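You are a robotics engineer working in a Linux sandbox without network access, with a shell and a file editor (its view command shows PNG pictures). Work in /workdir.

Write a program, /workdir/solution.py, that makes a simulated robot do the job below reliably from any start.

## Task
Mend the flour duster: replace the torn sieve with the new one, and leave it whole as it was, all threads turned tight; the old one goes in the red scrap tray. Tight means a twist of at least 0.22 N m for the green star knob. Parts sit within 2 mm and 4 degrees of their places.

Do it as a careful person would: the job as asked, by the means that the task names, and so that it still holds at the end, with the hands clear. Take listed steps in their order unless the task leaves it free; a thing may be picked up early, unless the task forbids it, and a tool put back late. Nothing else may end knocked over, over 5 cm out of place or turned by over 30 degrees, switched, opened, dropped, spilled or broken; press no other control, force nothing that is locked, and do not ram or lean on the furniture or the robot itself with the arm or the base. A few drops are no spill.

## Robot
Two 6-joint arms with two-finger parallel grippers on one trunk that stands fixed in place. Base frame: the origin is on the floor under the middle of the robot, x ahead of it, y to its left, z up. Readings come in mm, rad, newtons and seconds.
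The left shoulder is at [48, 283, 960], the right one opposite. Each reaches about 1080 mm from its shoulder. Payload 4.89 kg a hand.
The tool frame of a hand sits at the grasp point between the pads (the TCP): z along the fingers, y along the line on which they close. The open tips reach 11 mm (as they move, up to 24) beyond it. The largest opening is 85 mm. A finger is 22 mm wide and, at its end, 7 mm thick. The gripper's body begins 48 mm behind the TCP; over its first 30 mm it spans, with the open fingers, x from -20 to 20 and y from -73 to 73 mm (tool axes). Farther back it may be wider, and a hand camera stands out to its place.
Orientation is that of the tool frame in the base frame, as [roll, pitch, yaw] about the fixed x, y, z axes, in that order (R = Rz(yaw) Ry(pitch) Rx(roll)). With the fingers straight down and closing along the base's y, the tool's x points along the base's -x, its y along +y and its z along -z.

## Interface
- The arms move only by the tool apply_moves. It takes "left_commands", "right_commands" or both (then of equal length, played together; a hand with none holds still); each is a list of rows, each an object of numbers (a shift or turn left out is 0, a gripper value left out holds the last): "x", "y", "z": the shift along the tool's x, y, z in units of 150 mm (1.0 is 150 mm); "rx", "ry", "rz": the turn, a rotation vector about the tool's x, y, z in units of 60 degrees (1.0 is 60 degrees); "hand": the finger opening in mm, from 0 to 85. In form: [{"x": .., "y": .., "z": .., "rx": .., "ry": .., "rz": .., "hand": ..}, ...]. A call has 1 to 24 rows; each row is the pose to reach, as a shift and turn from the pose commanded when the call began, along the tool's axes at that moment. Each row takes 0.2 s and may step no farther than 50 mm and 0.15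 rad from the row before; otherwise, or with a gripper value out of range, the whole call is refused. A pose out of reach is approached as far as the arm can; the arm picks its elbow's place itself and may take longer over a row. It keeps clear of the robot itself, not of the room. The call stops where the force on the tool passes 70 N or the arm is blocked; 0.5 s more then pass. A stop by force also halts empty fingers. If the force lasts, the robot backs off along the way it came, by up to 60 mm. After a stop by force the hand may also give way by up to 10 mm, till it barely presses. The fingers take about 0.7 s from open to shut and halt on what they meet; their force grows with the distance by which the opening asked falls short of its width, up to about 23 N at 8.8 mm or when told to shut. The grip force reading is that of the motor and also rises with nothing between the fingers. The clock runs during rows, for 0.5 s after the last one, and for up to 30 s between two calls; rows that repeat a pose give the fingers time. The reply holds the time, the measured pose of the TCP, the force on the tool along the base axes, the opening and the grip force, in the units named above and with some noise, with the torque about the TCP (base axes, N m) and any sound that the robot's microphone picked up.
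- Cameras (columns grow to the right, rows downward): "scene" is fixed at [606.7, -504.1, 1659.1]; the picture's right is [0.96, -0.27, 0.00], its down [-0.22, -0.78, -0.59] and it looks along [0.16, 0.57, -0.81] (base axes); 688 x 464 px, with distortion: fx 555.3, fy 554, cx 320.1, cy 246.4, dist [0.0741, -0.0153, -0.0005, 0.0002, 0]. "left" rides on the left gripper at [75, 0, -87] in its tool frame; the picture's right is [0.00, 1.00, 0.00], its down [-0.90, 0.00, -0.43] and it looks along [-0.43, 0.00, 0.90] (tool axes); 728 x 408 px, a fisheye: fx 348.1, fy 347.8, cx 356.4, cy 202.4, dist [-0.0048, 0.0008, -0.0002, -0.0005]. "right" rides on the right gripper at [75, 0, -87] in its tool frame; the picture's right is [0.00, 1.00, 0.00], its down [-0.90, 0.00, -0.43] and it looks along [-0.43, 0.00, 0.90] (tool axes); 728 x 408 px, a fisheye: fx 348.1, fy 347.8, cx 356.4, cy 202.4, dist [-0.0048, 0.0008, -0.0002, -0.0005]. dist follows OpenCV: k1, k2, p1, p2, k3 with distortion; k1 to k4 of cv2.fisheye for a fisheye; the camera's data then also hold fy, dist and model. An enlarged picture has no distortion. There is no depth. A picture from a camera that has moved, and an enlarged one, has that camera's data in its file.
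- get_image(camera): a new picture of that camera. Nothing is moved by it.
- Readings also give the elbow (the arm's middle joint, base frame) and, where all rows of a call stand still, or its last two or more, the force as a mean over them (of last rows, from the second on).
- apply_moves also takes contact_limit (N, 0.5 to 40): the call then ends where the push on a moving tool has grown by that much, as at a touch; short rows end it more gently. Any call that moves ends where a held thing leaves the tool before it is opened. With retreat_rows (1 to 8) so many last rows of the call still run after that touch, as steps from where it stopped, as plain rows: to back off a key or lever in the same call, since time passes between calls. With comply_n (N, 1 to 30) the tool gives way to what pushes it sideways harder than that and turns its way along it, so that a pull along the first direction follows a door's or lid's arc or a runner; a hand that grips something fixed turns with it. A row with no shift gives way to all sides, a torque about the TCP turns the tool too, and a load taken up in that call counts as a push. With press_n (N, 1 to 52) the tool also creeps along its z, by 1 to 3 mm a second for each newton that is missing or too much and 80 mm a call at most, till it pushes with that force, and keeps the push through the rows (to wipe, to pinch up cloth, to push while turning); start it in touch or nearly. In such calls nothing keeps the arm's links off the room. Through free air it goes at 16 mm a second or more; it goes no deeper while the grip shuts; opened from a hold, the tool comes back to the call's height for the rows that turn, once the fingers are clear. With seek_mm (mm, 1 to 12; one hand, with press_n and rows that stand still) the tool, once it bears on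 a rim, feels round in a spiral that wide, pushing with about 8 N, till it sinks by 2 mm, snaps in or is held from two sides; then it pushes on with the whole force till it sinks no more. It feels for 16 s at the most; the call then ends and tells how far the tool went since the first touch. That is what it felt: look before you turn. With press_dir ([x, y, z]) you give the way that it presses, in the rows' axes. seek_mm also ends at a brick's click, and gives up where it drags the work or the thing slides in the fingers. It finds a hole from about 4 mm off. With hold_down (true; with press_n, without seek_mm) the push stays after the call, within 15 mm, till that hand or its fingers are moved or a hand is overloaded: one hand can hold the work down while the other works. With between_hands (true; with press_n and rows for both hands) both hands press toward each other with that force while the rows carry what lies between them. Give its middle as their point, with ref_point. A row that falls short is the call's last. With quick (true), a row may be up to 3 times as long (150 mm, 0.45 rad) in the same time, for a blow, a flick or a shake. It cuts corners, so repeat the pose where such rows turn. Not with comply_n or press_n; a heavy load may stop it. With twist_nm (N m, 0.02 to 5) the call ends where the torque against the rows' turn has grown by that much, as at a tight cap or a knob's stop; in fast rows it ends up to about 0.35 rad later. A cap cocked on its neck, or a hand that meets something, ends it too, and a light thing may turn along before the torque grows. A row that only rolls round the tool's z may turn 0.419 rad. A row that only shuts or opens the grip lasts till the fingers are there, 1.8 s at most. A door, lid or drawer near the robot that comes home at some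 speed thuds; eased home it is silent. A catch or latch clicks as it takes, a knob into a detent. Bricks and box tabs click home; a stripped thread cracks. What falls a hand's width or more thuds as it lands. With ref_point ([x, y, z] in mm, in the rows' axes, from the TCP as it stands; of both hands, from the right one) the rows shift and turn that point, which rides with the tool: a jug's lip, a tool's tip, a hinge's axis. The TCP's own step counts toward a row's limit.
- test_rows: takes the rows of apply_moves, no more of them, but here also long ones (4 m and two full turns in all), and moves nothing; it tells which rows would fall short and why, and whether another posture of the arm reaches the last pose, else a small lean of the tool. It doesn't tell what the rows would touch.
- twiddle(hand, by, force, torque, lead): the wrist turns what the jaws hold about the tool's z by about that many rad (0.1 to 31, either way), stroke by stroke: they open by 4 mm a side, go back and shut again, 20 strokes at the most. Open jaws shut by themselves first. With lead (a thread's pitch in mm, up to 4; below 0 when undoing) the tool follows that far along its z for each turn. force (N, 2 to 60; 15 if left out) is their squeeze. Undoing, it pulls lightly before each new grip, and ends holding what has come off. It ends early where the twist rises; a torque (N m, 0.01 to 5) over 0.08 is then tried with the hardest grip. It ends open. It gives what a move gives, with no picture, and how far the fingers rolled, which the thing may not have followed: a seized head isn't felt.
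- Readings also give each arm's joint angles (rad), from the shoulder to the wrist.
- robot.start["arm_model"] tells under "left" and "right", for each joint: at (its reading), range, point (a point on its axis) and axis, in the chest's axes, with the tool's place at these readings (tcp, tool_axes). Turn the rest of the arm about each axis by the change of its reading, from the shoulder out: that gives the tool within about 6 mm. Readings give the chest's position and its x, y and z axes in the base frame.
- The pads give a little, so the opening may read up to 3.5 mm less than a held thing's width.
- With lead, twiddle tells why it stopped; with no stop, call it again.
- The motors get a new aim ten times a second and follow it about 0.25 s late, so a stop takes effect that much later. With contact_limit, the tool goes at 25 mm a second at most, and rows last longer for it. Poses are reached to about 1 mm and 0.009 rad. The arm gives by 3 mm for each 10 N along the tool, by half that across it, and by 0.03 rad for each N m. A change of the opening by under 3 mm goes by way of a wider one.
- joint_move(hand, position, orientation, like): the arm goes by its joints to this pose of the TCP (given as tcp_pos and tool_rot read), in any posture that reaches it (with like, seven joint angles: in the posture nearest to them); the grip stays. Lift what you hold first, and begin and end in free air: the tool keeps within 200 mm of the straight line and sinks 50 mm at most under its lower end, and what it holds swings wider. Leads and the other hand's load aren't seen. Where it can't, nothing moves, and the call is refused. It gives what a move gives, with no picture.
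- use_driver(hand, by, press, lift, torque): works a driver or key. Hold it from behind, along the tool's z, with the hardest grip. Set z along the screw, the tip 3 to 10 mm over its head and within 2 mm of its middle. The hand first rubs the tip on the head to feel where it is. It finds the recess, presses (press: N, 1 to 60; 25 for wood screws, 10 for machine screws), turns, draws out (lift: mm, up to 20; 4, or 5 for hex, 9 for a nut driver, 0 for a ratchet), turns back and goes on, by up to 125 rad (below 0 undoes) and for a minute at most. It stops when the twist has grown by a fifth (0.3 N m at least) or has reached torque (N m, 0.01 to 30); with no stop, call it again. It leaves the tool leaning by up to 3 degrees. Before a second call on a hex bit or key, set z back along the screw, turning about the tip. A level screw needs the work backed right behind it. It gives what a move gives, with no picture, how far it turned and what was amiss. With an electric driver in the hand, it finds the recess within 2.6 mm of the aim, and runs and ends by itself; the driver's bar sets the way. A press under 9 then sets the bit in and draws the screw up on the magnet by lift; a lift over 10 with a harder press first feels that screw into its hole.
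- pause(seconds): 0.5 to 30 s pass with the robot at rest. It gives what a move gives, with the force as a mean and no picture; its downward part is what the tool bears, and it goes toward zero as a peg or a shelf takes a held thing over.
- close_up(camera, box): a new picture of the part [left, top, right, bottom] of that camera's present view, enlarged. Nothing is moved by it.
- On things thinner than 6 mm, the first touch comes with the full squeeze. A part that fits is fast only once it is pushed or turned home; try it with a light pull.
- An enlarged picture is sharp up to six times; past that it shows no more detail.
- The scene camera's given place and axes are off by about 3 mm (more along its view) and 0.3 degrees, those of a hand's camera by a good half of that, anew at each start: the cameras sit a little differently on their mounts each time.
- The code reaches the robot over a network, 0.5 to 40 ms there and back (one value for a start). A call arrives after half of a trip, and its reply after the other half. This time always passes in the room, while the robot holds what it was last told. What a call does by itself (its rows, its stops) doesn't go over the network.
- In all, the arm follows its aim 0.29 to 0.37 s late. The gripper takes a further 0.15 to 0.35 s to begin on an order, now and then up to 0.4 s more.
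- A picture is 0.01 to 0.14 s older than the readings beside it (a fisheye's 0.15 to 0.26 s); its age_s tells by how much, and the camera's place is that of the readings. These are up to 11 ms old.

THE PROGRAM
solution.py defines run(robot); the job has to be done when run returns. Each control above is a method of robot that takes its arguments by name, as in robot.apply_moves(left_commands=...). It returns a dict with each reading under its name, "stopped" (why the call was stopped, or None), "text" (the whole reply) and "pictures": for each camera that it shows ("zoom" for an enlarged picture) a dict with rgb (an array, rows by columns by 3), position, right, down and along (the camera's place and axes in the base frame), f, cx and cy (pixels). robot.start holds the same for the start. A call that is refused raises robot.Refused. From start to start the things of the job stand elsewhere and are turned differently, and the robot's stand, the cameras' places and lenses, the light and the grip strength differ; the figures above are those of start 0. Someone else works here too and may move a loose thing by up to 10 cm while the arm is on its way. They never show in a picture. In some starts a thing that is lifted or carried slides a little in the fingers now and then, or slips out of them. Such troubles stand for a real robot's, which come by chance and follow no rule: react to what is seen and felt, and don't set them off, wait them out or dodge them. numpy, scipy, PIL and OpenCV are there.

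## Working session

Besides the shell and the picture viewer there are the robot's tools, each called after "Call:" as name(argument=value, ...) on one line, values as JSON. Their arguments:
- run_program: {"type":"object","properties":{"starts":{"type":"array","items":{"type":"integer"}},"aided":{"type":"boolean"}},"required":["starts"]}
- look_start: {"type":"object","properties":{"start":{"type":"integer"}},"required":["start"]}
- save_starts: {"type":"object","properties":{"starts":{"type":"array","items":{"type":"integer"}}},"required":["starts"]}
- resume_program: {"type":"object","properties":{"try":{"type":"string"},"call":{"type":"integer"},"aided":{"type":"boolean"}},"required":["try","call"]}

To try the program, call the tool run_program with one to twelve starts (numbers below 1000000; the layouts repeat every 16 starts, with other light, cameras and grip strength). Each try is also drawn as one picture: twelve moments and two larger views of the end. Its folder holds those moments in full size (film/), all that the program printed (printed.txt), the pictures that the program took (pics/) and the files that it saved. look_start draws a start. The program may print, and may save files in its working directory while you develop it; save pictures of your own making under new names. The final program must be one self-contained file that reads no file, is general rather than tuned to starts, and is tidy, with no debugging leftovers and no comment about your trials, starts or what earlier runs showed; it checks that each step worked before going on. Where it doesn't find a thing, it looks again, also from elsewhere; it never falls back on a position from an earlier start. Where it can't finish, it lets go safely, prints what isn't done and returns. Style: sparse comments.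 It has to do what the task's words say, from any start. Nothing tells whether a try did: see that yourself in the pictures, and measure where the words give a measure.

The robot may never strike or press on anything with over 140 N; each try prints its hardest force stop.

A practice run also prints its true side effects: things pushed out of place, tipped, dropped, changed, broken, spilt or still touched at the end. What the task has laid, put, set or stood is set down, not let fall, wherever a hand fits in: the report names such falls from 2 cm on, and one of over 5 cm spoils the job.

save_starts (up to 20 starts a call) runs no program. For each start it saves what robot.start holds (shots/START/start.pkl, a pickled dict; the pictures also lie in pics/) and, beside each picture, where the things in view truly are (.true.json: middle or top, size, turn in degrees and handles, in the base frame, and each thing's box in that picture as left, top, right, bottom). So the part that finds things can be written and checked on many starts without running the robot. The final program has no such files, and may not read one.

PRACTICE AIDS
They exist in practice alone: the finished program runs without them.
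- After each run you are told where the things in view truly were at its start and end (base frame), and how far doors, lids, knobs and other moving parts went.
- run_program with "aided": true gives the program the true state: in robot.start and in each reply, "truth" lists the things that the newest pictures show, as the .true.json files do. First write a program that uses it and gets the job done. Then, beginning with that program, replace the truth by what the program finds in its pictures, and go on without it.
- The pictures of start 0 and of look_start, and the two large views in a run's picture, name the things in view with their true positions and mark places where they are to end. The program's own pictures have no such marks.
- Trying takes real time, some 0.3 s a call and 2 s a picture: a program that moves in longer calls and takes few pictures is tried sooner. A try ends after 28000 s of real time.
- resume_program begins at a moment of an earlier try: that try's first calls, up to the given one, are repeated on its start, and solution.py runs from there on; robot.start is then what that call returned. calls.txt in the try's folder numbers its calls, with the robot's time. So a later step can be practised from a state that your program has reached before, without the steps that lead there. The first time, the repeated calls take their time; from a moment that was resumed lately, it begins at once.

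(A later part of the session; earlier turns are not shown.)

```bash
cd /workdir && cat runs/017_start9/log.txt | cut -c1-220
```

```text
[1 2]       truth flour duster [826.0, 305.0, 821.0] -94.000 0 [750.0, 892.0]
[1 2]       truth new sieve [670.0, 146.0, 759.0] -88.000 0 [750.0, 768.0]
[1 2]       truth duster cover [831.0, 305.0, 863.0] -94.000 0 [850.0, 876.0]
[1 2]       truth green star knob [831.0, 305.0, 889.0] -94.000 0 [876.0, 903.0]
[1 2]       truth red scrap tray [875.0, 25.0, 753.0] -90.000
[2 5]       truth yellow parts board [795.0, 245.0, 745.0] -90.000 0 [740.0, 750.0]
[7 8] rough [831.33 303.18 743.2 ]
[8 10]       truth flour duster leaflet [1108.0, 220.0, 873.0] -92.000 0 [740.0, 1005.0]
[8 10]       truth red scrap tray [875.0, 25.0, 762.0] -90.000 0 [750.0, 775.0]
[9 11]       truth red scrap tray [875.0, 25.0, 753.0] -90.000
[9 11]       truth red scrap tray [875.0, 25.0, 762.0] -90.000 0 [750.0, 775.0]
[10 11]       truth red scrap tray [875.0, 25.0, 753.0] -90.000
[10 11]       truth red scrap tray [875.0, 25.0, 762.0] -90.000 0 [750.0, 775.0]
[10 11] cal Fit([831.45 303.38 749.2 ] [0. 0. 1.] 0.97)
[11 15]       truth red scrap tray [875.0, 25.0, 753.0] -90.000
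[11 15]       truth red scrap tray [875.0, 25.0, 762.0] -90.000 0 [750.0, 775.0]
[12 16]       truth red scrap tray [875.0, 25.0, 753.0] -90.000
[12 16]       truth red scrap tray [875.0, 25.0, 762.0] -90.000 0 [750.0, 775.0]
[13 16]       truth red scrap tray [875.0, 25.0, 753.0] -90.000
[13 16]       truth red scrap tray [875.0, 25.0, 762.0] -90.000 0 [750.0, 775.0]
[13 16] cal Fit([831.23 305.63 749.1 ] [0. 0. 1.] 0.97)
[14 19]       truth red scrap tray [875.0, 25.0, 753.0] -90.000
[14 19]       truth red scrap tray [875.0, 25.0, 762.0] -90.000 0 [750.0, 775.0]
[15 20]       truth red scrap tray [875.0, 25.0, 753.0] -90.000
[15 20]       truth red scrap tray [875.0, 25.0, 762.0] -90.000 0 [750.0, 775.0]
[16 20]       truth red scrap tray [875.0, 25.0, 753.0] -90.000
[16 20]       truth red scrap tray [875.0, 25.0, 762.0] -90.000 0 [750.0, 775.0]
[16 20] cal Fit([832.3  304.7  749.62] [0. 0. 1.] 0.92)
[17 24]       truth red scrap tray [875.0, 25.0, 753.0] -90.000
[17 24]       truth red scrap tray [875.0, 25.0, 762.0] -90.000 0 [750.0, 775.0]
[18 25]       truth red scrap tray [875.0, 25.0, 753.0] -90.000
[18 25]       truth red scrap tray [875.0, 25.0, 762.0] -90.000 0 [750.0, 775.0]
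[19 25]       truth red scrap tray [875.0, 25.0, 753.0] -90.000
[19 25]       truth red scrap tray [875.0, 25.0, 762.0] -90.000 0 [750.0, 775.0]
[19 25] cal Fit([829.68 303.26 749.16] [0. 0. 1.] 0.98)
[20 28]       truth red scrap tray [875.0, 25.0, 753.0] -90.000
[20 28]       truth red scrap tray [875.0, 25.0, 762.0] -90.000 0 [750.0, 775.0]
[21 29]       truth red scrap tray [875.0, 25.0, 753.0] -90.000
[21 29]       truth red scrap tray [875.0, 25.0, 762.0] -90.000 0 [750.0, 775.0]
[22 29]       truth red scrap tray [875.0, 25.0, 753.0] -90.000
[22 29]       truth red scrap tray [875.0, 25.0, 762.0] -90.000 0 [750.0, 775.0]
[22 29] cal Fit([828.85 304.7  749.22] [0. 0. 1.] 0.97)
[23 33]       truth red scrap tray [875.0, 25.0, 753.0] -90.000
[23 33]       truth red scrap tray [875.0, 25.0, 762.0] -90.000 0 [750.0, 775.0]
[24 34]       truth red scrap tray [875.0, 25.0, 753.0] -90.000
[24 34]       truth red scrap tray [875.0, 25.0, 762.0] -90.000 0 [750.0, 775.0]
[25 34]       truth red scrap tray [875.0, 25.0, 753.0] -90.000
[25 34]       truth red scrap tray [875.0, 25.0, 762.0] -90.000 0 [750.0, 775.0]
[25 34] cal Fit([831.34 303.13 749.15] [0. 0. 1.] 0.97)
[25 34] calibrated [830.37 304.62 750.28   1.53  -0.79  -1.34  -2.08  -0.38  -3.36] 0.086
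[25 34] DONE find the duster
[26 36]       truth red scrap tray [875.0, 25.0, 753.0] -90.000
[28 38] mat 22.000 [[628.0, -95.0], [628.0, 583.0], [960.0, 583.0], [960.0, -95.0]]
[29 40]       truth red scrap tray [875.0, 25.0, 762.0] -90.000 0 [750.0, 775.0]
[30 41]       truth red scrap tray [875.0, 25.0, 753.0] -90.000
[30 41]       truth red scrap tray [875.0, 25.0, 762.0] -90.000 0 [750.0, 775.0]
[31 41]       truth red scrap tray [875.0, 25.0, 753.0] -90.000
[31 41]       truth red scrap tray [875.0, 25.0, 762.0] -90.000 0 [750.0, 775.0]
[31 41] sight knob [-0.27  0.18  0.  ] 0.986
[31 41] inspect knob [0.16 0.05 0.  ] 1.000
[32 42]       truth red scrap tray [875.0, 25.0, 753.0] -90.000
[32 42]       truth red scrap tray [875.0, 25.0, 762.0] -90.000 0 [750.0, 775.0]
[33 43]       truth red scrap tray [875.0, 25.0, 753.0] -90.000
[33 43]       truth red scrap tray [875.0, 25.0, 762.0] -90.000 0 [750.0, 775.0]
[34 45]       truth red scrap tray [875.0, 25.0, 753.0] -90.000
[34 45]       truth red scrap tray [875.0, 25.0, 762.0] -90.000 0 [750.0, 775.0]
[35 47]       truth red scrap tray [875.0, 25.0, 753.0] -90.000
[35 47]       truth red scrap tray [875.0, 25.0, 762.0] -90.000 0 [750.0, 775.0]
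[36 48]       truth red scrap tray [875.0, 25.0, 753.0] -90.000
[36 48]       truth red scrap tray [875.0, 25.0, 762.0] -90.000 0 [750.0, 775.0]
[37 50]       truth red scrap tray [875.0, 25.0, 753.0] -90.000
[37 50]       truth red scrap tray [875.0, 25.0, 762.0] -90.000 0 [750.0, 775.0]
[38 53]       truth green star knob [831.0, 305.0, 891.0] -146.000 0 [877.0, 904.0]
[38 53]       truth red scrap tray [875.0, 25.0, 753.0] -90.000
[38 53]       truth red scrap tray [875.0, 25.0, 762.0] -90.000 0 [750.0, 775.0]
[39 54]       truth red scrap tray [875.0, 25.0, 753.0] -90.000
[39 54]       truth red scrap tray [875.0, 25.0, 762.0] -90.000 0 [750.0, 775.0]
[39 54] pull 0.000 [-1.75  2.05 -7.69] 41.800 [ -0.31   0.6  157.02]
[40 56]       truth red scrap tray [875.0, 25.0, 753.0] -90.000
[40 56]       truth red scrap tray [875.0, 25.0, 762.0] -90.000 0 [750.0, 775.0]
[41 60]       truth red scrap tray [875.0, 25.0, 753.0] -90.000
[41 60]       truth red scrap tray [875.0, 25.0, 762.0] -90.000 0 [750.0, 775.0]
[42 60]       truth red scrap tray [875.0, 25.0, 753.0] -90.000
[42 60]       truth red scrap tray [875.0, 25.0, 762.0] -90.000 0 [750.0, 775.0]
[43 63]       truth red scrap tray [875.0, 25.0, 753.0] -90.000
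[43 63]       truth red scrap tray [875.0, 25.0, 762.0] -90.000 0 [750.0, 775.0]
[44 66]       truth green star knob [831.0, 305.0, 892.0] 163.000 0 [878.0, 905.0]
[44 66]       truth red scrap tray [875.0, 25.0, 753.0] -90.000
[44 66]       truth red scrap tray [875.0, 25.0, 762.0] -90.000 0 [750.0, 775.0]
[45 67]       truth red scrap tray [875.0, 25.0, 753.0] -90.000
[45 67]       truth red scrap tray [875.0, 25.0, 762.0] -90.000 0 [750.0, 775.0]
[45 67] pull 0.000 [ 0.49  0.04 -4.71] 42.000 [ -0.51   0.5  157.82]
[46 69]       truth red scrap tray [875.0, 25.0, 753.0] -90.000
[46 69]       truth red scrap tray [875.0, 25.0, 762.0] -90.000 0 [750.0, 775.0]
[47 72]       truth red scrap tray [875.0, 25.0, 753.0] -90.000
[47 72]       truth red scrap tray [875.0, 25.0, 762.0] -90.000 0 [750.0, 775.0]
[48 74]       truth red scrap tray [875.0, 25.0, 753.0] -90.000
[48 74]       truth red scrap tray [875.0, 25.0, 762.0] -90.000 0 [750.0, 775.0]
[49 78]       truth green star knob [831.0, 305.0, 893.0] 111.000 0 [879.0, 906.0]
[49 78]       truth red scrap tray [875.0, 25.0, 753.0] -90.000
[49 78]       truth red scrap tray [875.0, 25.0, 762.0] -90.000 0 [750.0, 775.0]
[50 79]       truth red scrap tray [875.0, 25.0, 753.0] -90.000
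[50 79]       truth red scrap tray [875.0, 25.0, 762.0] -90.000 0 [750.0, 775.0]
[50 79] pull 0.000 [ 0.01  3.7  -3.67] 41.800 [ -0.31   0.5  156.62]
[51 81]       truth red scrap tray [875.0, 25.0, 753.0] -90.000
[51 81]       truth red scrap tray [875.0, 25.0, 762.0] -90.000 0 [750.0, 775.0]
[52 84]       truth red scrap tray [875.0, 25.0, 753.0] -90.000
[52 84]       truth red scrap tray [875.0, 25.0, 762.0] -90.000 0 [750.0, 775.0]
[53 86]       truth red scrap tray [875.0, 25.0, 753.0] -90.000
[53 86]       truth red scrap tray [875.0, 25.0, 762.0] -90.000 0 [750.0, 775.0]
[54 90]       truth green star knob [831.0, 305.0, 894.0] 60.000 0 [880.0, 907.0]
[54 90]       truth red scrap tray [875.0, 25.0, 753.0] -90.000
[54 90]       truth red scrap tray [875.0, 25.0, 762.0] -90.000 0 [750.0, 775.0]
[55 91]       truth red scrap tray [875.0, 25.0, 753.0] -90.000
[55 91]       truth red scrap tray [875.0, 25.0, 762.0] -90.000 0 [750.0, 775.0]
[55 91] pull 0.000 [ 0.19 -0.14 -6.95] 42.000 [  0.09   0.2  156.92]
[56 93]       truth red scrap tray [875.0, 25.0, 753.0] -90.000
[56 93]       truth red scrap tray [875.0, 25.0, 762.0] -90.000 0 [750.0, 775.0]
[57 97]       truth red scrap tray [875.0, 25.0, 753.0] -90.000
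[57 97]       truth red scrap tray [875.0, 25.0, 762.0] -90.000 0 [750.0, 775.0]
[58 99]       truth red scrap tray [875.0, 25.0, 753.0] -90.000
[58 99]       truth red scrap tray [875.0, 25.0, 762.0] -90.000 0 [750.0, 775.0]
[59 102]       truth green star knob [831.0, 305.0, 895.0] 8.000 0 [881.0, 908.0]
[59 102]       truth red scrap tray [875.0, 25.0, 753.0] -90.000
[59 102]       truth red scrap tray [875.0, 25.0, 762.0] -90.000 0 [750.0, 775.0]
[60 104]       truth red scrap tray [875.0, 25.0, 753.0] -90.000
[60 104]       truth red scrap tray [875.0, 25.0, 762.0] -90.000 0 [750.0, 775.0]
[60 104] pull 0.000 [ 6.98  0.94 -5.59] 41.900 [ -0.01   0.3  156.52]
[61 105]       truth green star knob [831.0, 305.0, 895.0] 9.000 0 [881.0, 908.0]
[61 105]       truth red scrap tray [875.0, 25.0, 753.0] -90.000
[61 105]       truth red scrap tray [875.0, 25.0, 762.0] -90.000 0 [750.0, 775.0]
[62 109]       truth red scrap tray [875.0, 25.0, 753.0] -90.000
[62 109]       truth red scrap tray [875.0, 25.0, 762.0] -90.000 0 [750.0, 775.0]
[63 111]       truth red scrap tray [875.0, 25.0, 753.0] -90.000
[63 111]       truth red scrap tray [875.0, 25.0, 762.0] -90.000 0 [750.0, 775.0]
[64 114]       truth green star knob [831.0, 305.0, 896.0] -43.000 0 [882.0, 909.0]
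[64 114]       truth red scrap tray [875.0, 25.0, 753.0] -90.000
[64 114]       truth red scrap tray [875.0, 25.0, 762.0] -90.000 0 [750.0, 775.0]
[65 116]       truth red scrap tray [875.0, 25.0, 753.0] -90.000
[65 116]       truth red scrap tray [875.0, 25.0, 762.0] -90.000 0 [750.0, 775.0]
[65 116] pull 0.000 [ 1.82  0.21 -8.6 ] 42.200 [ -0.21   0.6  157.22]
[66 118]       truth red scrap tray [875.0, 25.0, 753.0] -90.000
[66 118]       truth red scrap tray [875.0, 25.0, 762.0] -90.000 0 [750.0, 775.0]
[67 122]       truth red scrap tray [875.0, 25.0, 753.0] -90.000
[67 122]       truth red scrap tray [875.0, 25.0, 762.0] -90.000 0 [750.0, 775.0]
[68 122]       truth red scrap tray [875.0, 25.0, 753.0] -90.000
[68 122]       truth red scrap tray [875.0, 25.0, 762.0] -90.000 0 [750.0, 775.0]
[69 124]       truth red scrap tray [875.0, 25.0, 753.0] -90.000
[69 124]       truth red scrap tray [875.0, 25.0, 762.0] -90.000 0 [750.0, 775.0]
[70 128]       truth green star knob [831.0, 305.0, 897.0] -94.000 0 [883.0, 910.0]
[70 128]       truth red scrap tray [875.0, 25.0, 753.0] -90.000
[70 128]       truth red scrap tray [875.0, 25.0, 762.0] -90.000 0 [750.0, 775.0]
[71 129]       truth red scrap tray [875.0, 25.0, 753.0] -90.000
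[71 129]       truth red scrap tray [875.0, 25.0, 762.0] -90.000 0 [750.0, 775.0]
[71 129] pull 0.000 [ 5.   -2.25 -5.36] 42.200 [  0.29  -0.   157.02]
[72 131]       truth red scrap tray [875.0, 25.0, 753.0] -90.000
[72 131]       truth red scrap tray [875.0, 25.0, 762.0] -90.000 0 [750.0, 775.0]
[73 134]       truth red scrap tray [875.0, 25.0, 753.0] -90.000
[73 134]       truth red scrap tray [875.0, 25.0, 762.0] -90.000 0 [750.0, 775.0]
[74 136]       truth red scrap tray [875.0, 25.0, 753.0] -90.000
[74 136]       truth red scrap tray [875.0, 25.0, 762.0] -90.000 0 [750.0, 775.0]
[75 139]       truth flour duster [825.0, 305.0, 821.0] -94.000 0 [750.0, 892.0]
[75 139]       truth green star knob [830.0, 304.0, 899.0] -145.000 0 [886.0, 913.0]
[75 139]       truth red scrap tray [875.0, 25.0, 753.0] -90.000
[75 139]       truth red scrap tray [875.0, 25.0, 762.0] -90.000 0 [750.0, 775.0]
[76 141]       truth green star knob [830.0, 304.0, 901.0] -145.000 0 [888.0, 915.0]
[76 141]       truth red scrap tray [875.0, 25.0, 753.0] -90.000
[76 141]       truth red scrap tray [875.0, 25.0, 762.0] -90.000 0 [750.0, 775.0]
[76 141] pull 2.000 [ 1.61  1.92 -0.95] 41.500 [ -0.11  -0.3  159.22]
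[77 143]       truth green star knob [830.0, 306.0, 916.0] -145.000 0 [902.0, 929.0]
[77 143]       truth red scrap tray [875.0, 25.0, 753.0] -90.000
[77 143]       truth red scrap tray [875.0, 25.0, 762.0] -90.000 0 [750.0, 775.0]
[78 145]       truth green star knob [830.0, 305.0, 915.0] 62.000 0 [902.0, 929.0]
[78 145]       truth red scrap tray [875.0, 25.0, 753.0] -90.000
[78 145]       truth red scrap tray [875.0, 25.0, 762.0] -90.000 0 [750.0, 775.0]
[79 146]       truth green star knob [830.0, 305.0, 915.0] 61.000 0 [901.0, 929.0]
[79 146]       truth red scrap tray [875.0, 25.0, 753.0] -90.000
[79 146]       truth red scrap tray [875.0, 25.0, 762.0] -90.000 0 [750.0, 775.0]
[80 148]       truth green star knob [708.0, 446.0, 915.0] 61.000 0 [902.0, 929.0]
[80 148]       truth red scrap tray [875.0, 25.0, 753.0] -90.000
[81 150]       truth green star knob [700.0, 456.0, 812.0] 61.000 0 [798.0, 825.0]
[83 151] gauge knob [-1.28 -0.23 -0.  ] 1.000
[83 151] gauge again [ 0.06 -0.21 -1.43] [ 0.  0. -0.] 1.000
[84 152]       truth green star knob [701.0, 455.0, 798.0] 61.000 0 [784.0, 811.0]
[85 153]       truth green star knob [700.0, 456.0, 772.0] 61.000 0 [759.0, 786.0]
[86 155]       truth green star knob [700.0, 456.0, 764.0] 61.000 0 [751.0, 778.0]
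[86 155] set down knob [700.37 454.62 750.28] True 0.427 [ 0.4 -0.2  0.4]
[87 156]       truth green star knob [700.0, 456.0, 763.0] 61.000 0 [750.0, 777.0]
[88 157] DONE unscrew the knob
[92 162] mat 22.000 [[958.0, -95.0], [626.0, -95.0], [626.0, 583.0], [958.0, 583.0]]
[93 164]       truth red scrap tray [875.0, 25.0, 762.0] -90.000 0 [750.0, 775.0]
[94 165]       truth red scrap tray [875.0, 25.0, 753.0] -90.000
[94 165]       truth red scrap tray [875.0, 25.0, 762.0] -90.000 0 [750.0, 775.0]
[95 165]       truth red scrap tray [875.0, 25.0, 753.0] -90.000
[95 165]       truth red scrap tray [875.0, 25.0, 762.0] -90.000 0 [750.0, 775.0]
[95 165] sight cover [-0.06 -0.06  0.  ] 0.954
[95 165] inspect cover [-0.03  0.    0.  ] 0.944
[96 166]       truth red scrap tray [875.0, 25.0, 753.0] -90.000
[96 166]       truth red scrap tray [875.0, 25.0, 762.0] -90.000 0 [750.0, 775.0]
[97 168]       truth red scrap tray [875.0, 25.0, 753.0] -90.000
[97 168]       truth red scrap tray [875.0, 25.0, 762.0] -90.000 0 [750.0, 775.0]
[98 168]       truth red scrap tray [875.0, 25.0, 753.0] -90.000
[98 168]       truth red scrap tray [875.0, 25.0, 762.0] -90.000 0 [750.0, 775.0]
[99 170]       truth red scrap tray [875.0, 25.0, 753.0] -90.000
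[99 170]       truth red scrap tray [875.0, 25.0, 762.0] -90.000 0 [750.0, 775.0]
[100 171]       truth red scrap tray [875.0, 25.0, 753.0] -90.000
[100 171]       truth red scrap tray [875.0, 25.0, 762.0] -90.000 0 [750.0, 775.0]
< truncated lines 209-683 >
...0, 928.0]
[343 456]       truth red scrap tray [875.0, 25.0, 762.0] -90.000 0 [750.0, 775.0]
[344 457]       truth green star knob [830.0, 418.0, 914.0] 61.000 1 [900.0, 928.0]
[344 457]       truth red scrap tray [875.0, 25.0, 753.0] -90.000
[344 457]       truth red scrap tray [875.0, 25.0, 762.0] -90.000 0 [750.0, 775.0]
[345 457]       truth red scrap tray [875.0, 25.0, 753.0] -90.000
[345 457]       truth red scrap tray [875.0, 25.0, 762.0] -90.000 0 [750.0, 775.0]
[345 457] sight cover [ 0.5 -0.2  0. ] 0.842
[346 459]       truth green star knob [829.0, 304.0, 915.0] 61.000 1 [901.0, 928.0]
[346 459]       truth red scrap tray [875.0, 25.0, 753.0] -90.000
[346 459]       truth red scrap tray [875.0, 25.0, 762.0] -90.000 0 [750.0, 775.0]
[347 460]       truth green star knob [829.0, 304.0, 914.0] 61.000 1 [901.0, 928.0]
[347 460]       truth red scrap tray [875.0, 25.0, 753.0] -90.000
[347 460]       truth red scrap tray [875.0, 25.0, 762.0] -90.000 0 [750.0, 775.0]
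[348 460]       truth red scrap tray [875.0, 25.0, 753.0] -90.000
[348 460]       truth red scrap tray [875.0, 25.0, 762.0] -90.000 0 [750.0, 775.0]
[348 460] gauge knob [0.24 0.22 0.  ] 1.000
[349 461]       truth green star knob [830.0, 303.0, 909.0] 61.000 1 [895.0, 923.0]
[349 461]       truth red scrap tray [875.0, 25.0, 753.0] -90.000
[349 461]       truth red scrap tray [875.0, 25.0, 762.0] -90.000 0 [750.0, 775.0]
[350 462]       truth green star knob [829.0, 304.0, 909.0] 61.000 1 [895.0, 923.0]
[350 462]       truth red scrap tray [875.0, 25.0, 753.0] -90.000
[350 462]       truth red scrap tray [875.0, 25.0, 762.0] -90.000 0 [750.0, 775.0]
[351 462]       truth green star knob [831.0, 304.0, 908.0] 61.000 1 [894.0, 921.0]
[351 462]       truth red scrap tray [875.0, 25.0, 753.0] -90.000
[351 462]       truth red scrap tray [875.0, 25.0, 762.0] -90.000 0 [750.0, 775.0]
[352 463]       truth green star knob [830.0, 304.0, 909.0] 61.000 1 [895.0, 922.0]
[352 463]       truth red scrap tray [875.0, 25.0, 753.0] -90.000
[352 463]       truth red scrap tray [875.0, 25.0, 762.0] -90.000 0 [750.0, 775.0]
[353 464]       truth green star knob [831.0, 304.0, 908.0] 61.000 1 [894.0, 922.0]
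[353 464]       truth red scrap tray [875.0, 25.0, 753.0] -90.000
[353 464]       truth red scrap tray [875.0, 25.0, 762.0] -90.000 0 [750.0, 775.0]
[353 464] start [  0.33  -0.19 144.9 ]
[354 465]       truth green star knob [831.0, 304.0, 905.0] 61.000 1 [891.0, 919.0]
[354 465]       truth red scrap tray [875.0, 25.0, 753.0] -90.000
[354 465]       truth red scrap tray [875.0, 25.0, 762.0] -90.000 0 [750.0, 775.0]
[354 465] slide knob 0 True [  0.13   0.51 141.5 ] 7.500 [0.5 0.3 0.6]
[355 466]       truth green star knob [830.0, 304.0, 906.0] 61.000 1 [892.0, 920.0]
[355 466]       truth red scrap tray [875.0, 25.0, 753.0] -90.000
[355 466]       truth red scrap tray [875.0, 25.0, 762.0] -90.000 0 [750.0, 775.0]
[356 467]       truth green star knob [831.0, 305.0, 908.0] 61.000 1 [894.0, 921.0]
[356 467]       truth red scrap tray [875.0, 25.0, 753.0] -90.000
[356 467]       truth red scrap tray [875.0, 25.0, 762.0] -90.000 0 [750.0, 775.0]
[357 468]       truth green star knob [830.0, 304.0, 908.0] 61.000 1 [894.0, 922.0]
[357 468]       truth red scrap tray [875.0, 25.0, 753.0] -90.000
[357 468]       truth red scrap tray [875.0, 25.0, 762.0] -90.000 0 [750.0, 775.0]
[358 469]       truth red scrap tray [875.0, 25.0, 753.0] -90.000
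[358 469]       truth red scrap tray [875.0, 25.0, 762.0] -90.000 0 [750.0, 775.0]
[359 470]       truth green star knob [831.0, 303.0, 906.0] 61.000 1 [893.0, 920.0]
[359 470]       truth red scrap tray [875.0, 25.0, 753.0] -90.000
[359 470]       truth red scrap tray [875.0, 25.0, 762.0] -90.000 0 [750.0, 775.0]
[359 470] centred [  0.73  -0.79 142.9 ] [ 0.   0.8 -0.4]
[360 471]       truth green star knob [831.0, 303.0, 906.0] 61.000 1 [892.0, 919.0]
[360 471]       truth red scrap tray [875.0, 25.0, 753.0] -90.000
[360 471]       truth red scrap tray [875.0, 25.0, 762.0] -90.000 0 [750.0, 775.0]
[360 471] slide knob 1 True [  0.33  -0.69 142.1 ] 8.100 [0.1 0.3 1.2]
[361 472]       truth green star knob [831.0, 303.0, 907.0] 61.000 1 [894.0, 921.0]
[361 472]       truth red scrap tray [875.0, 25.0, 753.0] -90.000
[361 472]       truth red scrap tray [875.0, 25.0, 762.0] -90.000 0 [750.0, 775.0]
[362 472]       truth green star knob [831.0, 303.0, 907.0] 60.000 1 [894.0, 921.0]
[362 472]       truth red scrap tray [875.0, 25.0, 753.0] -90.000
[362 472]       truth red scrap tray [875.0, 25.0, 762.0] -90.000 0 [750.0, 775.0]
[363 473]       truth green star knob [831.0, 303.0, 907.0] 61.000 1 [893.0, 921.0]
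[363 473]       truth red scrap tray [875.0, 25.0, 753.0] -90.000
[363 473]       truth red scrap tray [875.0, 25.0, 762.0] -90.000 0 [750.0, 775.0]
[364 474]       truth green star knob [831.0, 304.0, 908.0] 61.000 1 [894.0, 922.0]
[364 474]       truth red scrap tray [875.0, 25.0, 753.0] -90.000
[364 474]       truth red scrap tray [875.0, 25.0, 762.0] -90.000 0 [750.0, 775.0]
[365 475]       truth green star knob [830.0, 304.0, 907.0] 61.000 1 [893.0, 921.0]
[365 475]       truth red scrap tray [875.0, 25.0, 753.0] -90.000
[365 475]       truth red scrap tray [875.0, 25.0, 762.0] -90.000 0 [750.0, 775.0]
[365 475] centred [ -0.67  -0.29 143.4 ] [-0.1  0.2  0.1]
[366 477]       truth green star knob [831.0, 305.0, 897.0] 61.000 0 [883.0, 910.0]
[366 477]       truth red scrap tray [875.0, 25.0, 753.0] -90.000
[366 477]       truth red scrap tray [875.0, 25.0, 762.0] -90.000 0 [750.0, 775.0]
[366 477] slide knob 2 True [  0.13   1.17 133.6 ] -0.400 [-0.4  0.4  0.3]
[367 479]       truth green star knob [831.0, 305.0, 896.0] -92.000 0 [883.0, 910.0]
[367 479]       truth red scrap tray [875.0, 25.0, 753.0] -90.000
[367 479]       truth red scrap tray [875.0, 25.0, 762.0] -90.000 0 [750.0, 775.0]
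[368 480]       truth green star knob [831.0, 305.0, 896.0] -93.000 0 [883.0, 910.0]
[368 480]       truth red scrap tray [875.0, 25.0, 753.0] -90.000
[368 480]       truth red scrap tray [875.0, 25.0, 762.0] -90.000 0 [750.0, 775.0]
[369 484]       truth red scrap tray [875.0, 25.0, 753.0] -90.000
[369 484]       truth red scrap tray [875.0, 25.0, 762.0] -90.000 0 [750.0, 775.0]
[370 485]       truth red scrap tray [875.0, 25.0, 753.0] -90.000
[370 485]       truth red scrap tray [875.0, 25.0, 762.0] -90.000 0 [750.0, 775.0]
[371 485]       truth red scrap tray [875.0, 25.0, 753.0] -90.000
[371 485]       truth red scrap tray [875.0, 25.0, 762.0] -90.000 0 [750.0, 775.0]
[372 487]       truth red scrap tray [875.0, 25.0, 753.0] -90.000
[372 487]       truth red scrap tray [875.0, 25.0, 762.0] -90.000 0 [750.0, 775.0]
[373 491]       truth green star knob [831.0, 305.0, 895.0] -41.000 0 [882.0, 909.0]
[373 491]       truth red scrap tray [875.0, 25.0, 753.0] -90.000
[373 491]       truth red scrap tray [875.0, 25.0, 762.0] -90.000 0 [750.0, 775.0]
[373 491] stroke 0 None -2.693 [-0.01  0.06  0.03] [2.  2.5 3.1] [  0.03   0.4  154.72]
[374 493]       truth red scrap tray [875.0, 25.0, 753.0] -90.000
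[374 493]       truth red scrap tray [875.0, 25.0, 762.0] -90.000 0 [750.0, 775.0]
[375 496]       truth red scrap tray [875.0, 25.0, 753.0] -90.000
[375 496]       truth red scrap tray [875.0, 25.0, 762.0] -90.000 0 [750.0, 775.0]
[376 497]       truth red scrap tray [875.0, 25.0, 753.0] -90.000
[376 497]       truth red scrap tray [875.0, 25.0, 762.0] -90.000 0 [750.0, 775.0]
[377 498]       truth red scrap tray [875.0, 25.0, 753.0] -90.000
[377 498]       truth red scrap tray [875.0, 25.0, 762.0] -90.000 0 [750.0, 775.0]
[378 500]       truth red scrap tray [875.0, 25.0, 753.0] -90.000
[378 500]       truth red scrap tray [875.0, 25.0, 762.0] -90.000 0 [750.0, 775.0]
[379 503]       truth green star knob [831.0, 305.0, 894.0] 10.000 0 [881.0, 908.0]
[379 503]       truth red scrap tray [875.0, 25.0, 753.0] -90.000
[379 503]       truth red scrap tray [875.0, 25.0, 762.0] -90.000 0 [750.0, 775.0]
[379 503] stroke 1 None -2.691 [ 0.02  0.04 -0.02] [2.6 2.4 2.1] [  0.83   0.8  154.92]
[380 504]       truth red scrap tray [875.0, 25.0, 753.0] -90.000
[380 504]       truth red scrap tray [875.0, 25.0, 762.0] -90.000 0 [750.0, 775.0]
[381 508]       truth red scrap tray [875.0, 25.0, 753.0] -90.000
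[381 508]       truth red scrap tray [875.0, 25.0, 762.0] -90.000 0 [750.0, 775.0]
[382 509]       truth red scrap tray [875.0, 25.0, 753.0] -90.000
[382 509]       truth red scrap tray [875.0, 25.0, 762.0] -90.000 0 [750.0, 775.0]
[383 511]       truth red scrap tray [875.0, 25.0, 753.0] -90.000
[383 511]       truth red scrap tray [875.0, 25.0, 762.0] -90.000 0 [750.0, 775.0]
[384 514]       truth green star knob [831.0, 305.0, 893.0] 61.000 0 [880.0, 907.0]
[384 514]       truth red scrap tray [875.0, 25.0, 753.0] -90.000
[384 514]       truth red scrap tray [875.0, 25.0, 762.0] -90.000 0 [750.0, 775.0]
[384 514] stroke 2 None -2.695 [-0.05 -0.08  0.05] [-6.1  4.7  1.2] [  0.53   0.4  155.92]
[385 516]       truth red scrap tray [875.0, 25.0, 753.0] -90.000
[385 516]       truth red scrap tray [875.0, 25.0, 762.0] -90.000 0 [750.0, 775.0]
[386 519]       truth red scrap tray [875.0, 25.0, 753.0] -90.000
[386 519]       truth red scrap tray [875.0, 25.0, 762.0] -90.000 0 [750.0, 775.0]
[387 521]       truth red scrap tray [875.0, 25.0, 753.0] -90.000
[387 521]       truth red scrap tray [875.0, 25.0, 762.0] -90.000 0 [750.0, 775.0]
[388 525]       truth green star knob [831.0, 305.0, 892.0] 112.000 0 [879.0, 906.0]
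[388 525]       truth red scrap tray [875.0, 25.0, 753.0] -90.000
[388 525]       truth red scrap tray [875.0, 25.0, 762.0] -90.000 0 [750.0, 775.0]
[388 525] stroke 3 None -2.700 [-0.01  0.03  0.06] [2.1 1.8 1.9] [  0.73   0.9  155.62]
[389 526]       truth red scrap tray [875.0, 25.0, 753.0] -90.000
[389 526]       truth red scrap tray [875.0, 25.0, 762.0] -90.000 0 [750.0, 775.0]
[390 529]       truth red scrap tray [875.0, 25.0, 753.0] -90.000
[390 529]       truth red scrap tray [875.0, 25.0, 762.0] -90.000 0 [750.0, 775.0]
[391 531]       truth red scrap tray [875.0, 25.0, 753.0] -90.000
[391 531]       truth red scrap tray [875.0, 25.0, 762.0] -90.000 0 [750.0, 775.0]
[392 535]       truth green star knob [831.0, 305.0, 891.0] 164.000 0 [878.0, 905.0]
[392 535]       truth red scrap tray [875.0, 25.0, 753.0] -90.000
[392 535]       truth red scrap tray [875.0, 25.0, 762.0] -90.000 0 [750.0, 775.0]
[392 535] stroke 4 None -2.697 [-0.03 -0.05  0.1 ] [-0.5  5.   0.5] [  0.63   0.7  155.42]
[393 536]       truth red scrap tray [875.0, 25.0, 753.0] -90.000
[393 536]       truth red scrap tray [875.0, 25.0, 762.0] -90.000 0 [750.0, 775.0]
[394 540]       truth red scrap tray [875.0, 25.0, 753.0] -90.000
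[394 540]       truth red scrap tray [875.0, 25.0, 762.0] -90.000 0 [750.0, 775.0]
[395 540]       truth red scrap tray [875.0, 25.0, 753.0] -90.000
[395 540]       truth red scrap tray [875.0, 25.0, 762.0] -90.000 0 [750.0, 775.0]
[396 542]       truth red scrap tray [875.0, 25.0, 753.0] -90.000
[396 542]       truth red scrap tray [875.0, 25.0, 762.0] -90.000 0 [750.0, 775.0]
[397 546]       truth green star knob [831.0, 305.0, 890.0] -145.000 0 [877.0, 904.0]
[397 546]       truth red scrap tray [875.0, 25.0, 753.0] -90.000
[397 546]       truth red scrap tray [875.0, 25.0, 762.0] -90.000 0 [750.0, 775.0]
[397 546] stroke 5 None -2.700 [-0.03  0.02  0.06] [1.4 2.1 2.2] [  0.33   0.6  155.12]
[398 547]       truth red scrap tray [875.0, 25.0, 753.0] -90.000
[398 547]       truth red scrap tray [875.0, 25.0, 762.0] -90.000 0 [750.0, 775.0]
[399 550]       truth red scrap tray [875.0, 25.0, 753.0] -90.000
[399 550]       truth red scrap tray [875.0, 25.0, 762.0] -90.000 0 [750.0, 775.0]
[400 551]       truth red scrap tray [875.0, 25.0, 753.0] -90.000
[400 551]       truth red scrap tray [875.0, 25.0, 762.0] -90.000 0 [750.0, 775.0]
[401 553]       truth red scrap tray [875.0, 25.0, 753.0] -90.000
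[401 553]       truth red scrap tray [875.0, 25.0, 762.0] -90.000 0 [750.0, 775.0]
[402 555]    >> apply_moves ['stopped in row 10 (left hand): the torque grew by the amount asked; the commanded pose is now the measured one']
[402 555]       truth green star knob [831.0, 305.0, 889.0] 42.000 0 [876.0, 903.0]
[402 555]       truth red scrap tray [875.0, 25.0, 753.0] -90.000
[402 555]       truth red scrap tray [875.0, 25.0, 762.0] -90.000 0 [750.0, 775.0]
[402 555] stroke 6 stopped in row 10 (left hand): the torque grew by the amount asked; the commanded pose is now the measured one -0.190 [-0.19 -0.11 -0.3 ] [-0.6  0.7 -0.6] [  0.23   0.5  155.62]
[403 557]       truth red scrap tray [875.0, 25.0, 753.0] -90.000
[403 557]       truth red scrap tray [875.0, 25.0, 762.0] -90.000 0 [750.0, 775.0]
[404 558]       truth red scrap tray [875.0, 25.0, 753.0] -90.000
[404 558]       truth red scrap tray [875.0, 25.0, 762.0] -90.000 0 [750.0, 775.0]
[405 558]       truth red scrap tray [875.0, 25.0, 753.0] -90.000
[405 558]       truth red scrap tray [875.0, 25.0, 762.0] -90.000 0 [750.0, 775.0]
[406 559]       truth red scrap tray [875.0, 25.0, 753.0] -90.000
[406 559]       truth red scrap tray [875.0, 25.0, 762.0] -90.000 0 [750.0, 775.0]
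[407 561]       truth red scrap tray [875.0, 25.0, 753.0] -90.000
[407 561]       truth red scrap tray [875.0, 25.0, 762.0] -90.000 0 [750.0, 775.0]
[408 562]       truth green star knob [831.0, 305.0, 889.0] 39.000 0 [876.0, 903.0]
[408 562]       truth red scrap tray [875.0, 25.0, 753.0] -90.000
[408 562]       truth red scrap tray [875.0, 25.0, 762.0] -90.000 0 [750.0, 775.0]
[408 562] tighten -0.234 [ 0.44 -0.15  0.35] 41.400
[409 563]       truth green star knob [831.0, 305.0, 889.0] 36.000 0 [876.0, 903.0]
[409 563]       truth red scrap tray [875.0, 25.0, 753.0] -90.000
[409 563]       truth red scrap tray [875.0, 25.0, 762.0] -90.000 0 [750.0, 775.0]
[409 563] tighten -0.309 [-0.34  0.03  0.57] 41.400
[410 564]       truth red scrap tray [875.0, 25.0, 753.0] -90.000
[410 564]       truth red scrap tray [875.0, 25.0, 762.0] -90.000 0 [750.0, 775.0]
[411 565]       truth red scrap tray [875.0, 25.0, 753.0] -90.000
[411 565]       truth red scrap tray [875.0, 25.0, 762.0] -90.000 0 [750.0, 775.0]
[412 566]       truth red scrap tray [875.0, 25.0, 753.0] -90.000
[412 566]       truth red scrap tray [875.0, 25.0, 762.0] -90.000 0 [750.0, 775.0]
[413 568]       truth red scrap tray [875.0, 25.0, 753.0] -90.000
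[413 568]       truth red scrap tray [875.0, 25.0, 762.0] -90.000 0 [750.0, 775.0]
[414 568]       truth red scrap tray [875.0, 25.0, 753.0] -90.000
[414 568]       truth red scrap tray [875.0, 25.0, 762.0] -90.000 0 [750.0, 775.0]
[414 568] sight knob [-0.15 -0.28  0.  ] 1.000
[414 568] inspect knob [-0.12  0.72  0.  ] 1.000
[414 568] DONE screw the knob on tight
[415 570]       truth red scrap tray [875.0, 25.0, 753.0] -90.000
[417 571] PRINT The duster is mended.
[417 571] real time 1103.237
```

View /workdir/runs/017_start9/film.png

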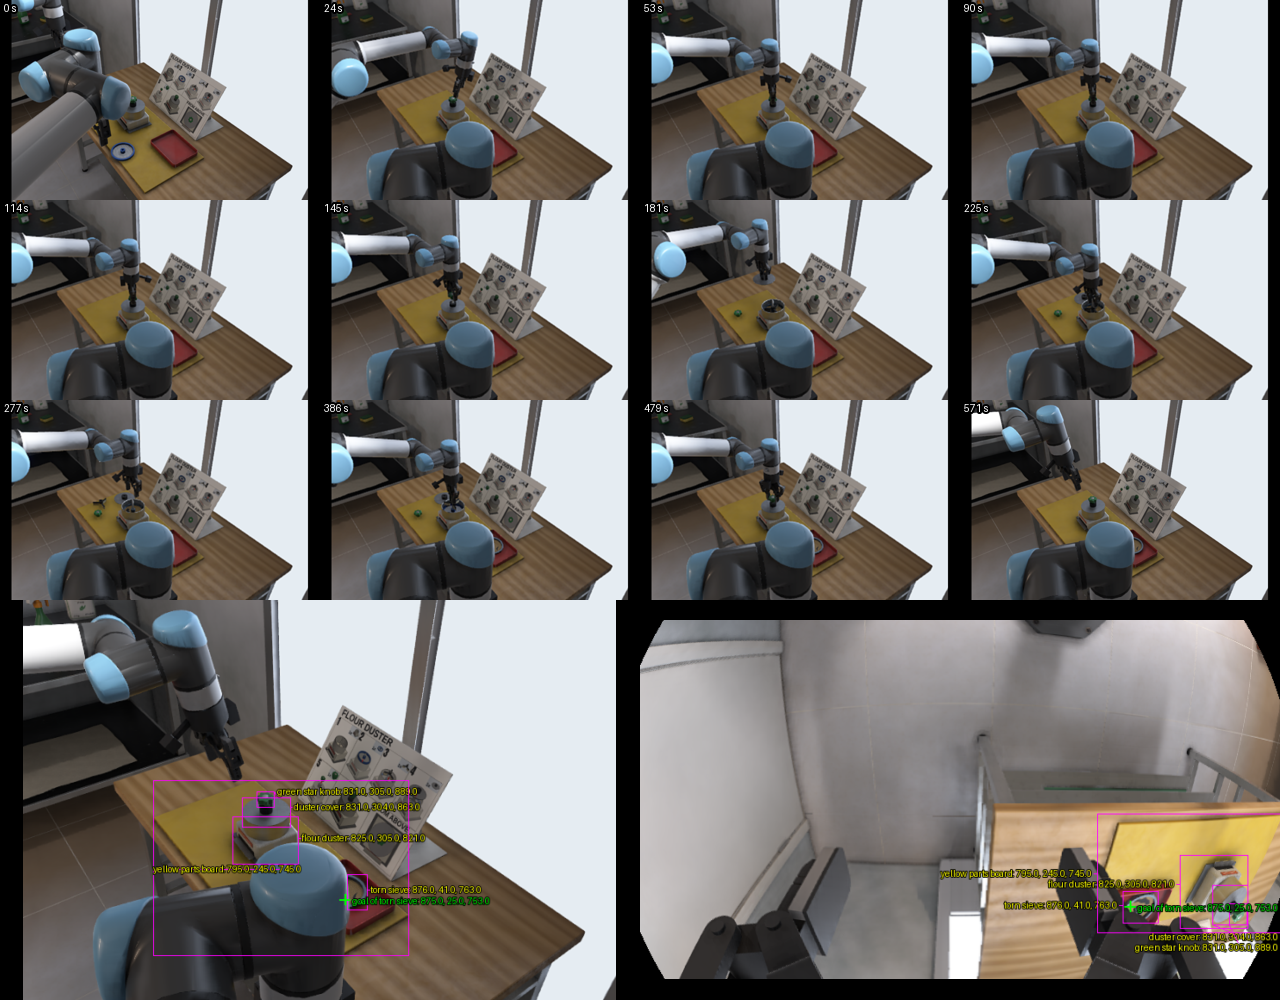

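```bash
cd /workdir && L() { grep -v "truth\|\] mat\|pull\|\] cal Fit\|stroke" $1 | cut -c1-150; }; L runs/017_start9/log.txt | sed -n '10,200p' | awk -F'[][ ]' '$2>95 && $2<345'; for s in 0 1 12; do echo == $s; L runs/017_start$s/log.txt | grep "calibrated\|in hand\|gauge\|tray\|scrap\|set down\|inspect\|angle\|>>\|find" | head -34; done
```

```text
[104 175] grasp cover 33.900 [-0.19  0.03  0.21]
[106 176] in hand [0.04 0.14 0.  ] 0.897
[111 184] gauge cover [-0.05  0.21  0.  ] 0.930
[115 188] set down cover [896.11 504.8  750.28] True 0.099 [-0.5  0.6 -1.5]
[117 191] DONE take the cover off
[124 199] sight rotor [-0.1  -0.01  0.  ] 0.861
[124 199] inspect rotor [0.15 0.   0.  ] 0.653
[124 199] rotor angle 15.000
[134 210] grasp rotor 22.200 [ 0.13 -0.06  0.11]
[136 211] in hand [4.11 4.68 0.  ] 0.360
[136 211] PRINT Trouble: the rotor does not lie well in the fingers
[145 222] sight rotor [0.02 0.1  0.  ] 0.856
[145 222] inspect rotor [ 0.13 -0.1   0.  ] 0.708
[145 222] rotor angle 15.000
[154 233] grasp rotor 22.200 [-0.09  0.03  0.16]
[156 234] in hand [5.62 5.36 0.  ] 0.380
[156 234] PRINT Trouble: the rotor does not lie well in the fingers
[165 244] sight rotor [-0.04  0.    0.  ] 0.866
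[165 244] inspect rotor [0.1  0.43 0.  ] 0.667
[165 244] rotor angle 15.000
[173 254] grasp rotor 21.900 [-0.1  -0.22  0.16]
[175 255] in hand [4.32 5.31 0.  ] 0.429
[180 263] gauge rotor [-0.57  0.19  0.  ] 0.906
[183 268] set down rotor [759.98 534.84 750.28] True -0.602 [ 0.7 -0.2  1.4]
[185 270] DONE take the rotor out
[189 275] tray [875.93  23.84] [182. 140.]
[189 275] find torn sieve [879.93 418.84 750.28] 0.270
[192 278] sight torn sieve [ 0.32 -0.02  0.  ] 0.847
[192 278] inspect torn sieve [-0.03 -0.05  0.  ] 0.812
[192 278] scrap left 0.000 [875.93  41.84 753.28]
[198 286] grasp torn sieve 22.000 [ 0.13  0.24 -0.02]
[200 288] in hand [-0.31 -0.03  0.  ] 0.527
[205 297] gauge torn sieve [ 0.44 -0.09 -0.  ] 0.849
[209 302] set down torn sieve [875.93  41.84 753.28] True 0.999 [-0.9  0.2 -0.5]
[215 309] tray [876.25  23.82] [182. 140.]
[215 309] find torn sieve [878.25  38.82 750.28] 0.637
[215 309] DONE put the torn sieve in the tray
[218 312] find new sieve [668.25 144.82 750.28] 0.951
[222 317] hover new sieve [669.34 146.07 750.28] [1.09 1.24 0.  ] 0.795
[227 323] grasp new sieve 21.900 [-0.17 -0.15 -0.15]
[229 324] in hand [-0.26 -0.12  0.  ] 0.831
[234 330] sight None [-0.66 -0.13  0.  ] 0.869
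[237 332] gauge new sieve [-0.16 -0.17  0.  ] 0.880
[242 337] start [  0.28  -0.16 145.  ]
[244 344] slide new sieve 0 True [-0.96  0.24 68.  ] 0.000 [-0.5  0.7  0.4]
[250 350] sight new sieve [-0.24 -0.18  0.  ] 0.801
[250 350] inspect new sieve [-0.6   0.25  0.  ] 0.681
[250 350] DONE put the new sieve in
[253 354] find rotor [750.01 528.65 750.28] 0.844
[257 359] hover rotor [758.01 535.58 750.28] [8.01 6.93 0.  ] 0.910
[263 366] grasp rotor 22.000 [0.11 0.15 0.13]
[265 367] in hand [ 0.33 -0.38  0.  ] 0.871
[265 367] rotor yaw -0.178
[270 373] sight new sieve [ 0.78 -0.46  0.  ] 0.873
[273 376] gauge rotor [ 0.06 -0.3   0.  ] 0.957
[278 380] start [  0.48   0.56 130.6 ]
[279 383] slide rotor 0 True [  0.58   0.66 105.4 ] 34.400 [-0.2 -1.   0.1]
[284 387] centred [  0.37   0.28 107.2 ] [0.7 0.2 0. ]
[285 391] slide rotor 1 True [ 0.18  0.2  71.5 ] 0.500 [-1.  -0.2  0.2]
[291 397] sight rotor [0.21 0.17 0.  ] 0.829
[291 397] inspect rotor [-0.34  0.3   0.  ] 0.583
[291 397] DONE put the rotor back
[294 400] find cover [892.22 502.82 750.28] 0.996
[298 405] hover cover [895.04 505.71 750.28] [2.82 2.89 0.  ] 0.917
[304 413] grasp cover 33.800 [-0.02  0.15  0.1 ]
[306 414] in hand [-0.01 -0.01  0.  ] 0.941
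[311 419] sight rotor [ 0.4  -0.31  0.  ] 0.883
[314 422] gauge cover [-0.25  0.   -0.  ] 0.973
[319 426] start [ -0.14   0.83 145.3 ]
[320 431] slide cover 0 True [  0.36  -0.67 100.3 ] 0.300 [-0.3 -0.4 -2.4]
[326 436] sight cover [-0.06 -0.72  0.  ] 0.829
[326 436] inspect cover [ 0.02 -0.03  0.  ] 0.944
[326 436] DONE put the cover back
[329 439] find knob [698.17 454.1  750.28] 0.994
[333 444] hover knob [698.92 456.49 750.28] [0.76 2.39 0.  ] 1.000
[338 450] grasp knob 41.800 [-0.14  0.05  0.1 ]
[340 452] in hand [ 0.31 -0.4   0.  ] 1.000
== 0
[25 34] calibrated [780.08 128.56 750.05   0.78  -1.51  -1.04  -4.08   1.17   0.86] 0.087
[25 34] DONE find the duster
[31 40] inspect knob [ 0.07 -0.06  0.  ] 1.000
[89 158] gauge knob [-0.75 -0.83 -0.01] 1.000
[89 158] gauge again [-0.18 -0.81 -0.61] [ 0.  0. -0.] 1.000
[93 163] set down knob [658.08 272.56 750.05] True 0.005 [ 1.3 -0.3 -0.3]
[102 173] inspect cover [-0.1  -0.02  0.  ] 0.903
[113 186] in hand [-0.26 -0.6   0.  ] 0.868
[118 194] gauge cover [ 0.73 -0.25 -0.  ] 0.947
[122 199] set down cover [850.03 324.55 750.05] True 0.201 [-0.8 -0.2 -0.2]
[131 210] inspect rotor [0.11 0.01 0.  ] 0.681
[131 210] rotor angle 100.000
[138 219] in hand [ 0.05 -0.55  0.  ] 0.706
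[143 228] gauge rotor [-0.31 -0.91 -0.  ] 0.893
[143 228] gauge again [ 0.76 -0.89 -1.47] [-0. -0.  0.] 0.887
[147 233] set down rotor [720.21 340.46 750.05] True 0.879 [0.2 0.1 0.4]
[153 240] tray [ 873.28 -175.66] [180. 138.]
[153 240] find torn sieve [830.28 248.34 750.05] 0.244
[156 244] inspect torn sieve [-0.    0.03  0.  ] 0.868
[156 244] scrap right 0.100 [ 873.28 -193.66  753.05]
[165 258] in hand [ 3.06 -0.5   0.  ] 0.535
[170 268] gauge torn sieve [-1.55 -1.91  0.17] 0.621
[170 268] gauge again [-2.64 -1.96  1.74] [-0.  0.  0.] 0.912
[173 273] set down torn sieve [ 873.28 -193.66  753.05] True -0.326 [ 0.  -0.7 -0.1]
[180 284] tray [ 874.66 -130.15] [139.07  93.9 ]
[180 284] PRINT Trouble: the tray is not wholly in view
[185 289] tray [ 872.98 -132.6 ] [138.  98.]
[185 289] PRINT Trouble: the tray is not wholly in view
[190 294] tray [ 872.98 -138.6 ] [138. 102.]
[190 294] PRINT Trouble: the tray is not wholly in view
[195 300] tray [ 843.98 -120.6 ] [72. 70.]
[195 300] PRINT Trouble: the tray is not wholly in view
[200 304] tray [ 873.95 -132.56] [138.67  97.24]
[200 304] PRINT Trouble: the tray is not wholly in view
== 1
[22 31] calibrated [820.85 105.25 750.09  -0.85   0.1    2.52  -0.64   3.47   1.81] 0.071
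[22 31] DONE find the duster
[28 37] inspect knob [ 0.14 -0.02  0.  ] 1.000
[77 147] gauge knob [ 1.2  -0.01 -0.  ] 1.000
[77 147] gauge again [ 0.51 -0.    0.74] [-0. -0. -0.] 1.000
[81 152] set down knob [704.85 255.25 750.09] True -0.041 [ 0.5 -0.5  0.3]
[90 162] inspect cover [-0.03  0.01  0.  ] 0.944
[98 171] in hand [-0.61  0.1   0.  ] 0.871
[103 179] gauge cover [0.52 0.61 0.  ] 0.984
[106 184] set down cover [890.78 305.41 750.09] True 0.000 [ 0.  -1.   0.8]
[115 195] inspect rotor [0.09 0.05 0.  ] 0.639
[115 195] rotor angle 108.000
[121 202] in hand [3.86 5.44 0.  ] 0.360
[130 212] inspect rotor [0.13 0.79 0.  ] 0.583
[130 212] rotor angle 108.000
[140 223] in hand [4.2  5.44 0.  ] 0.449
[145 231] gauge rotor [-0.42  0.    0.  ] 0.885
[148 236] set down rotor [720.78 -24.32 750.09] True -0.600 [-0.3  0.2  0.6]
[154 243] tray [ 921.38 -191.48] [182. 138.]
[154 243] find torn sieve [874.38 221.52 750.09] 0.269
[157 246] inspect torn sieve [-0.02 -0.    0.  ] 0.882
[157 246] scrap right 0.200 [ 921.38 -209.48  753.09]
[166 261] in hand [-0.38  4.72  0.  ] 0.333
[173 274] tray [ 921.72 -190.62] [184. 138.]
[173 274] find torn sieve [848.72 233.38 750.09] 0.284
[176 277] inspect torn sieve [-0.1   0.17  0.  ] 0.833
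[176 277] scrap right 0.200 [ 921.72 -208.62  753.09]
[187 294] in hand [ 5.96 -1.93  0.  ] 0.333
[194 307] tray [ 922.47 -192.66] [180. 140.]
[194 307] find torn sieve [840.47 229.34 750.09] 0.247
[197 311] inspect torn sieve [-0.31  0.57  0.  ] 0.847
[197 311] scrap right 0.200 [ 922.47 -210.66  753.09]
[206 327] in hand [-1.13  0.12  0.  ] 0.355
[213 339] tray [ 922.45 -191.76] [182. 136.]
== 12
[22 32] calibrated [900.84 312.01 749.68  -0.37   0.28   0.85  -0.93   3.45   2.28] 0.079
[22 32] DONE find the duster
[28 39] inspect knob [ 0.2  -0.01  0.  ] 1.000
[78 147] gauge knob [-0.16 -0.14  0.  ] 1.000
[81 151] set down knob [770.84 462.01 749.68] True -0.500 [1.5 0.5 0.1]
[90 161] inspect cover [-0.05 -0.    0.  ] 0.903
[98 170] in hand [-0.09  0.04  0.  ] 0.848
[103 178] gauge cover [ 0.29 -0.08  0.  ] 0.978
[106 182] set down cover [908.82 511.91 749.68] True 0.000 [-0.5  0.4 -2.7]
[115 193] inspect rotor [ 0.13 -0.    0.  ] 0.681
[115 193] rotor angle 21.000
[121 200] in hand [0.48 0.02 0.  ] 0.697
[126 209] gauge rotor [-1.08  0.09 -0.  ] 0.941
[126 209] gauge again [ 0.    0.12 -1.53] [ 0. -0.  0.] 0.905
[129 213] set down rotor [768.75 213.96 749.68] True 1.129 [ 0.9 -0.1  0.9]
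[135 219] tray [962.59  13.32] [182.71 115.87]
[135 219] PRINT Trouble: the tray is not wholly in view
[140 225] tray [973.53  14.7 ] [186. 138.]
[140 225] find torn sieve [896.53 427.7  749.68] 0.261
[143 230] inspect torn sieve [-0.06 -0.01  0.  ] 0.840
[143 230] scrap left 0.400 [973.53  32.7  752.68]
[150 238] in hand [0.68 0.18 0.  ] 0.534
[155 248] gauge torn sieve [-0.99  0.21  0.42] 0.679
[155 248] gauge again [-0.25  0.22 -0.74] [ 0. -0. -0.] 0.932
[159 254] set down torn sieve [973.53  32.7  752.68] True 1.591 [0.3 0.3 1. ]
[165 262] tray [973.7  -34.92] [138.  86.]
[165 262] PRINT Trouble: the tray is not wholly in view
[170 267] tray [973.7  -29.92] [138.  96.]
[170 267] PRINT Trouble: the tray is not wholly in view
[175 272] tray [975.58  92.29] [136.02  41.26]
[175 272] PRINT Trouble: the tray is not wholly in view
[180 278] tray [962.14 -27.93] [115.04  98.67]
[180 278] PRINT Trouble: the tray is not wholly in view
[185 282] tray [973.7  -33.92] [138.  88.]
```

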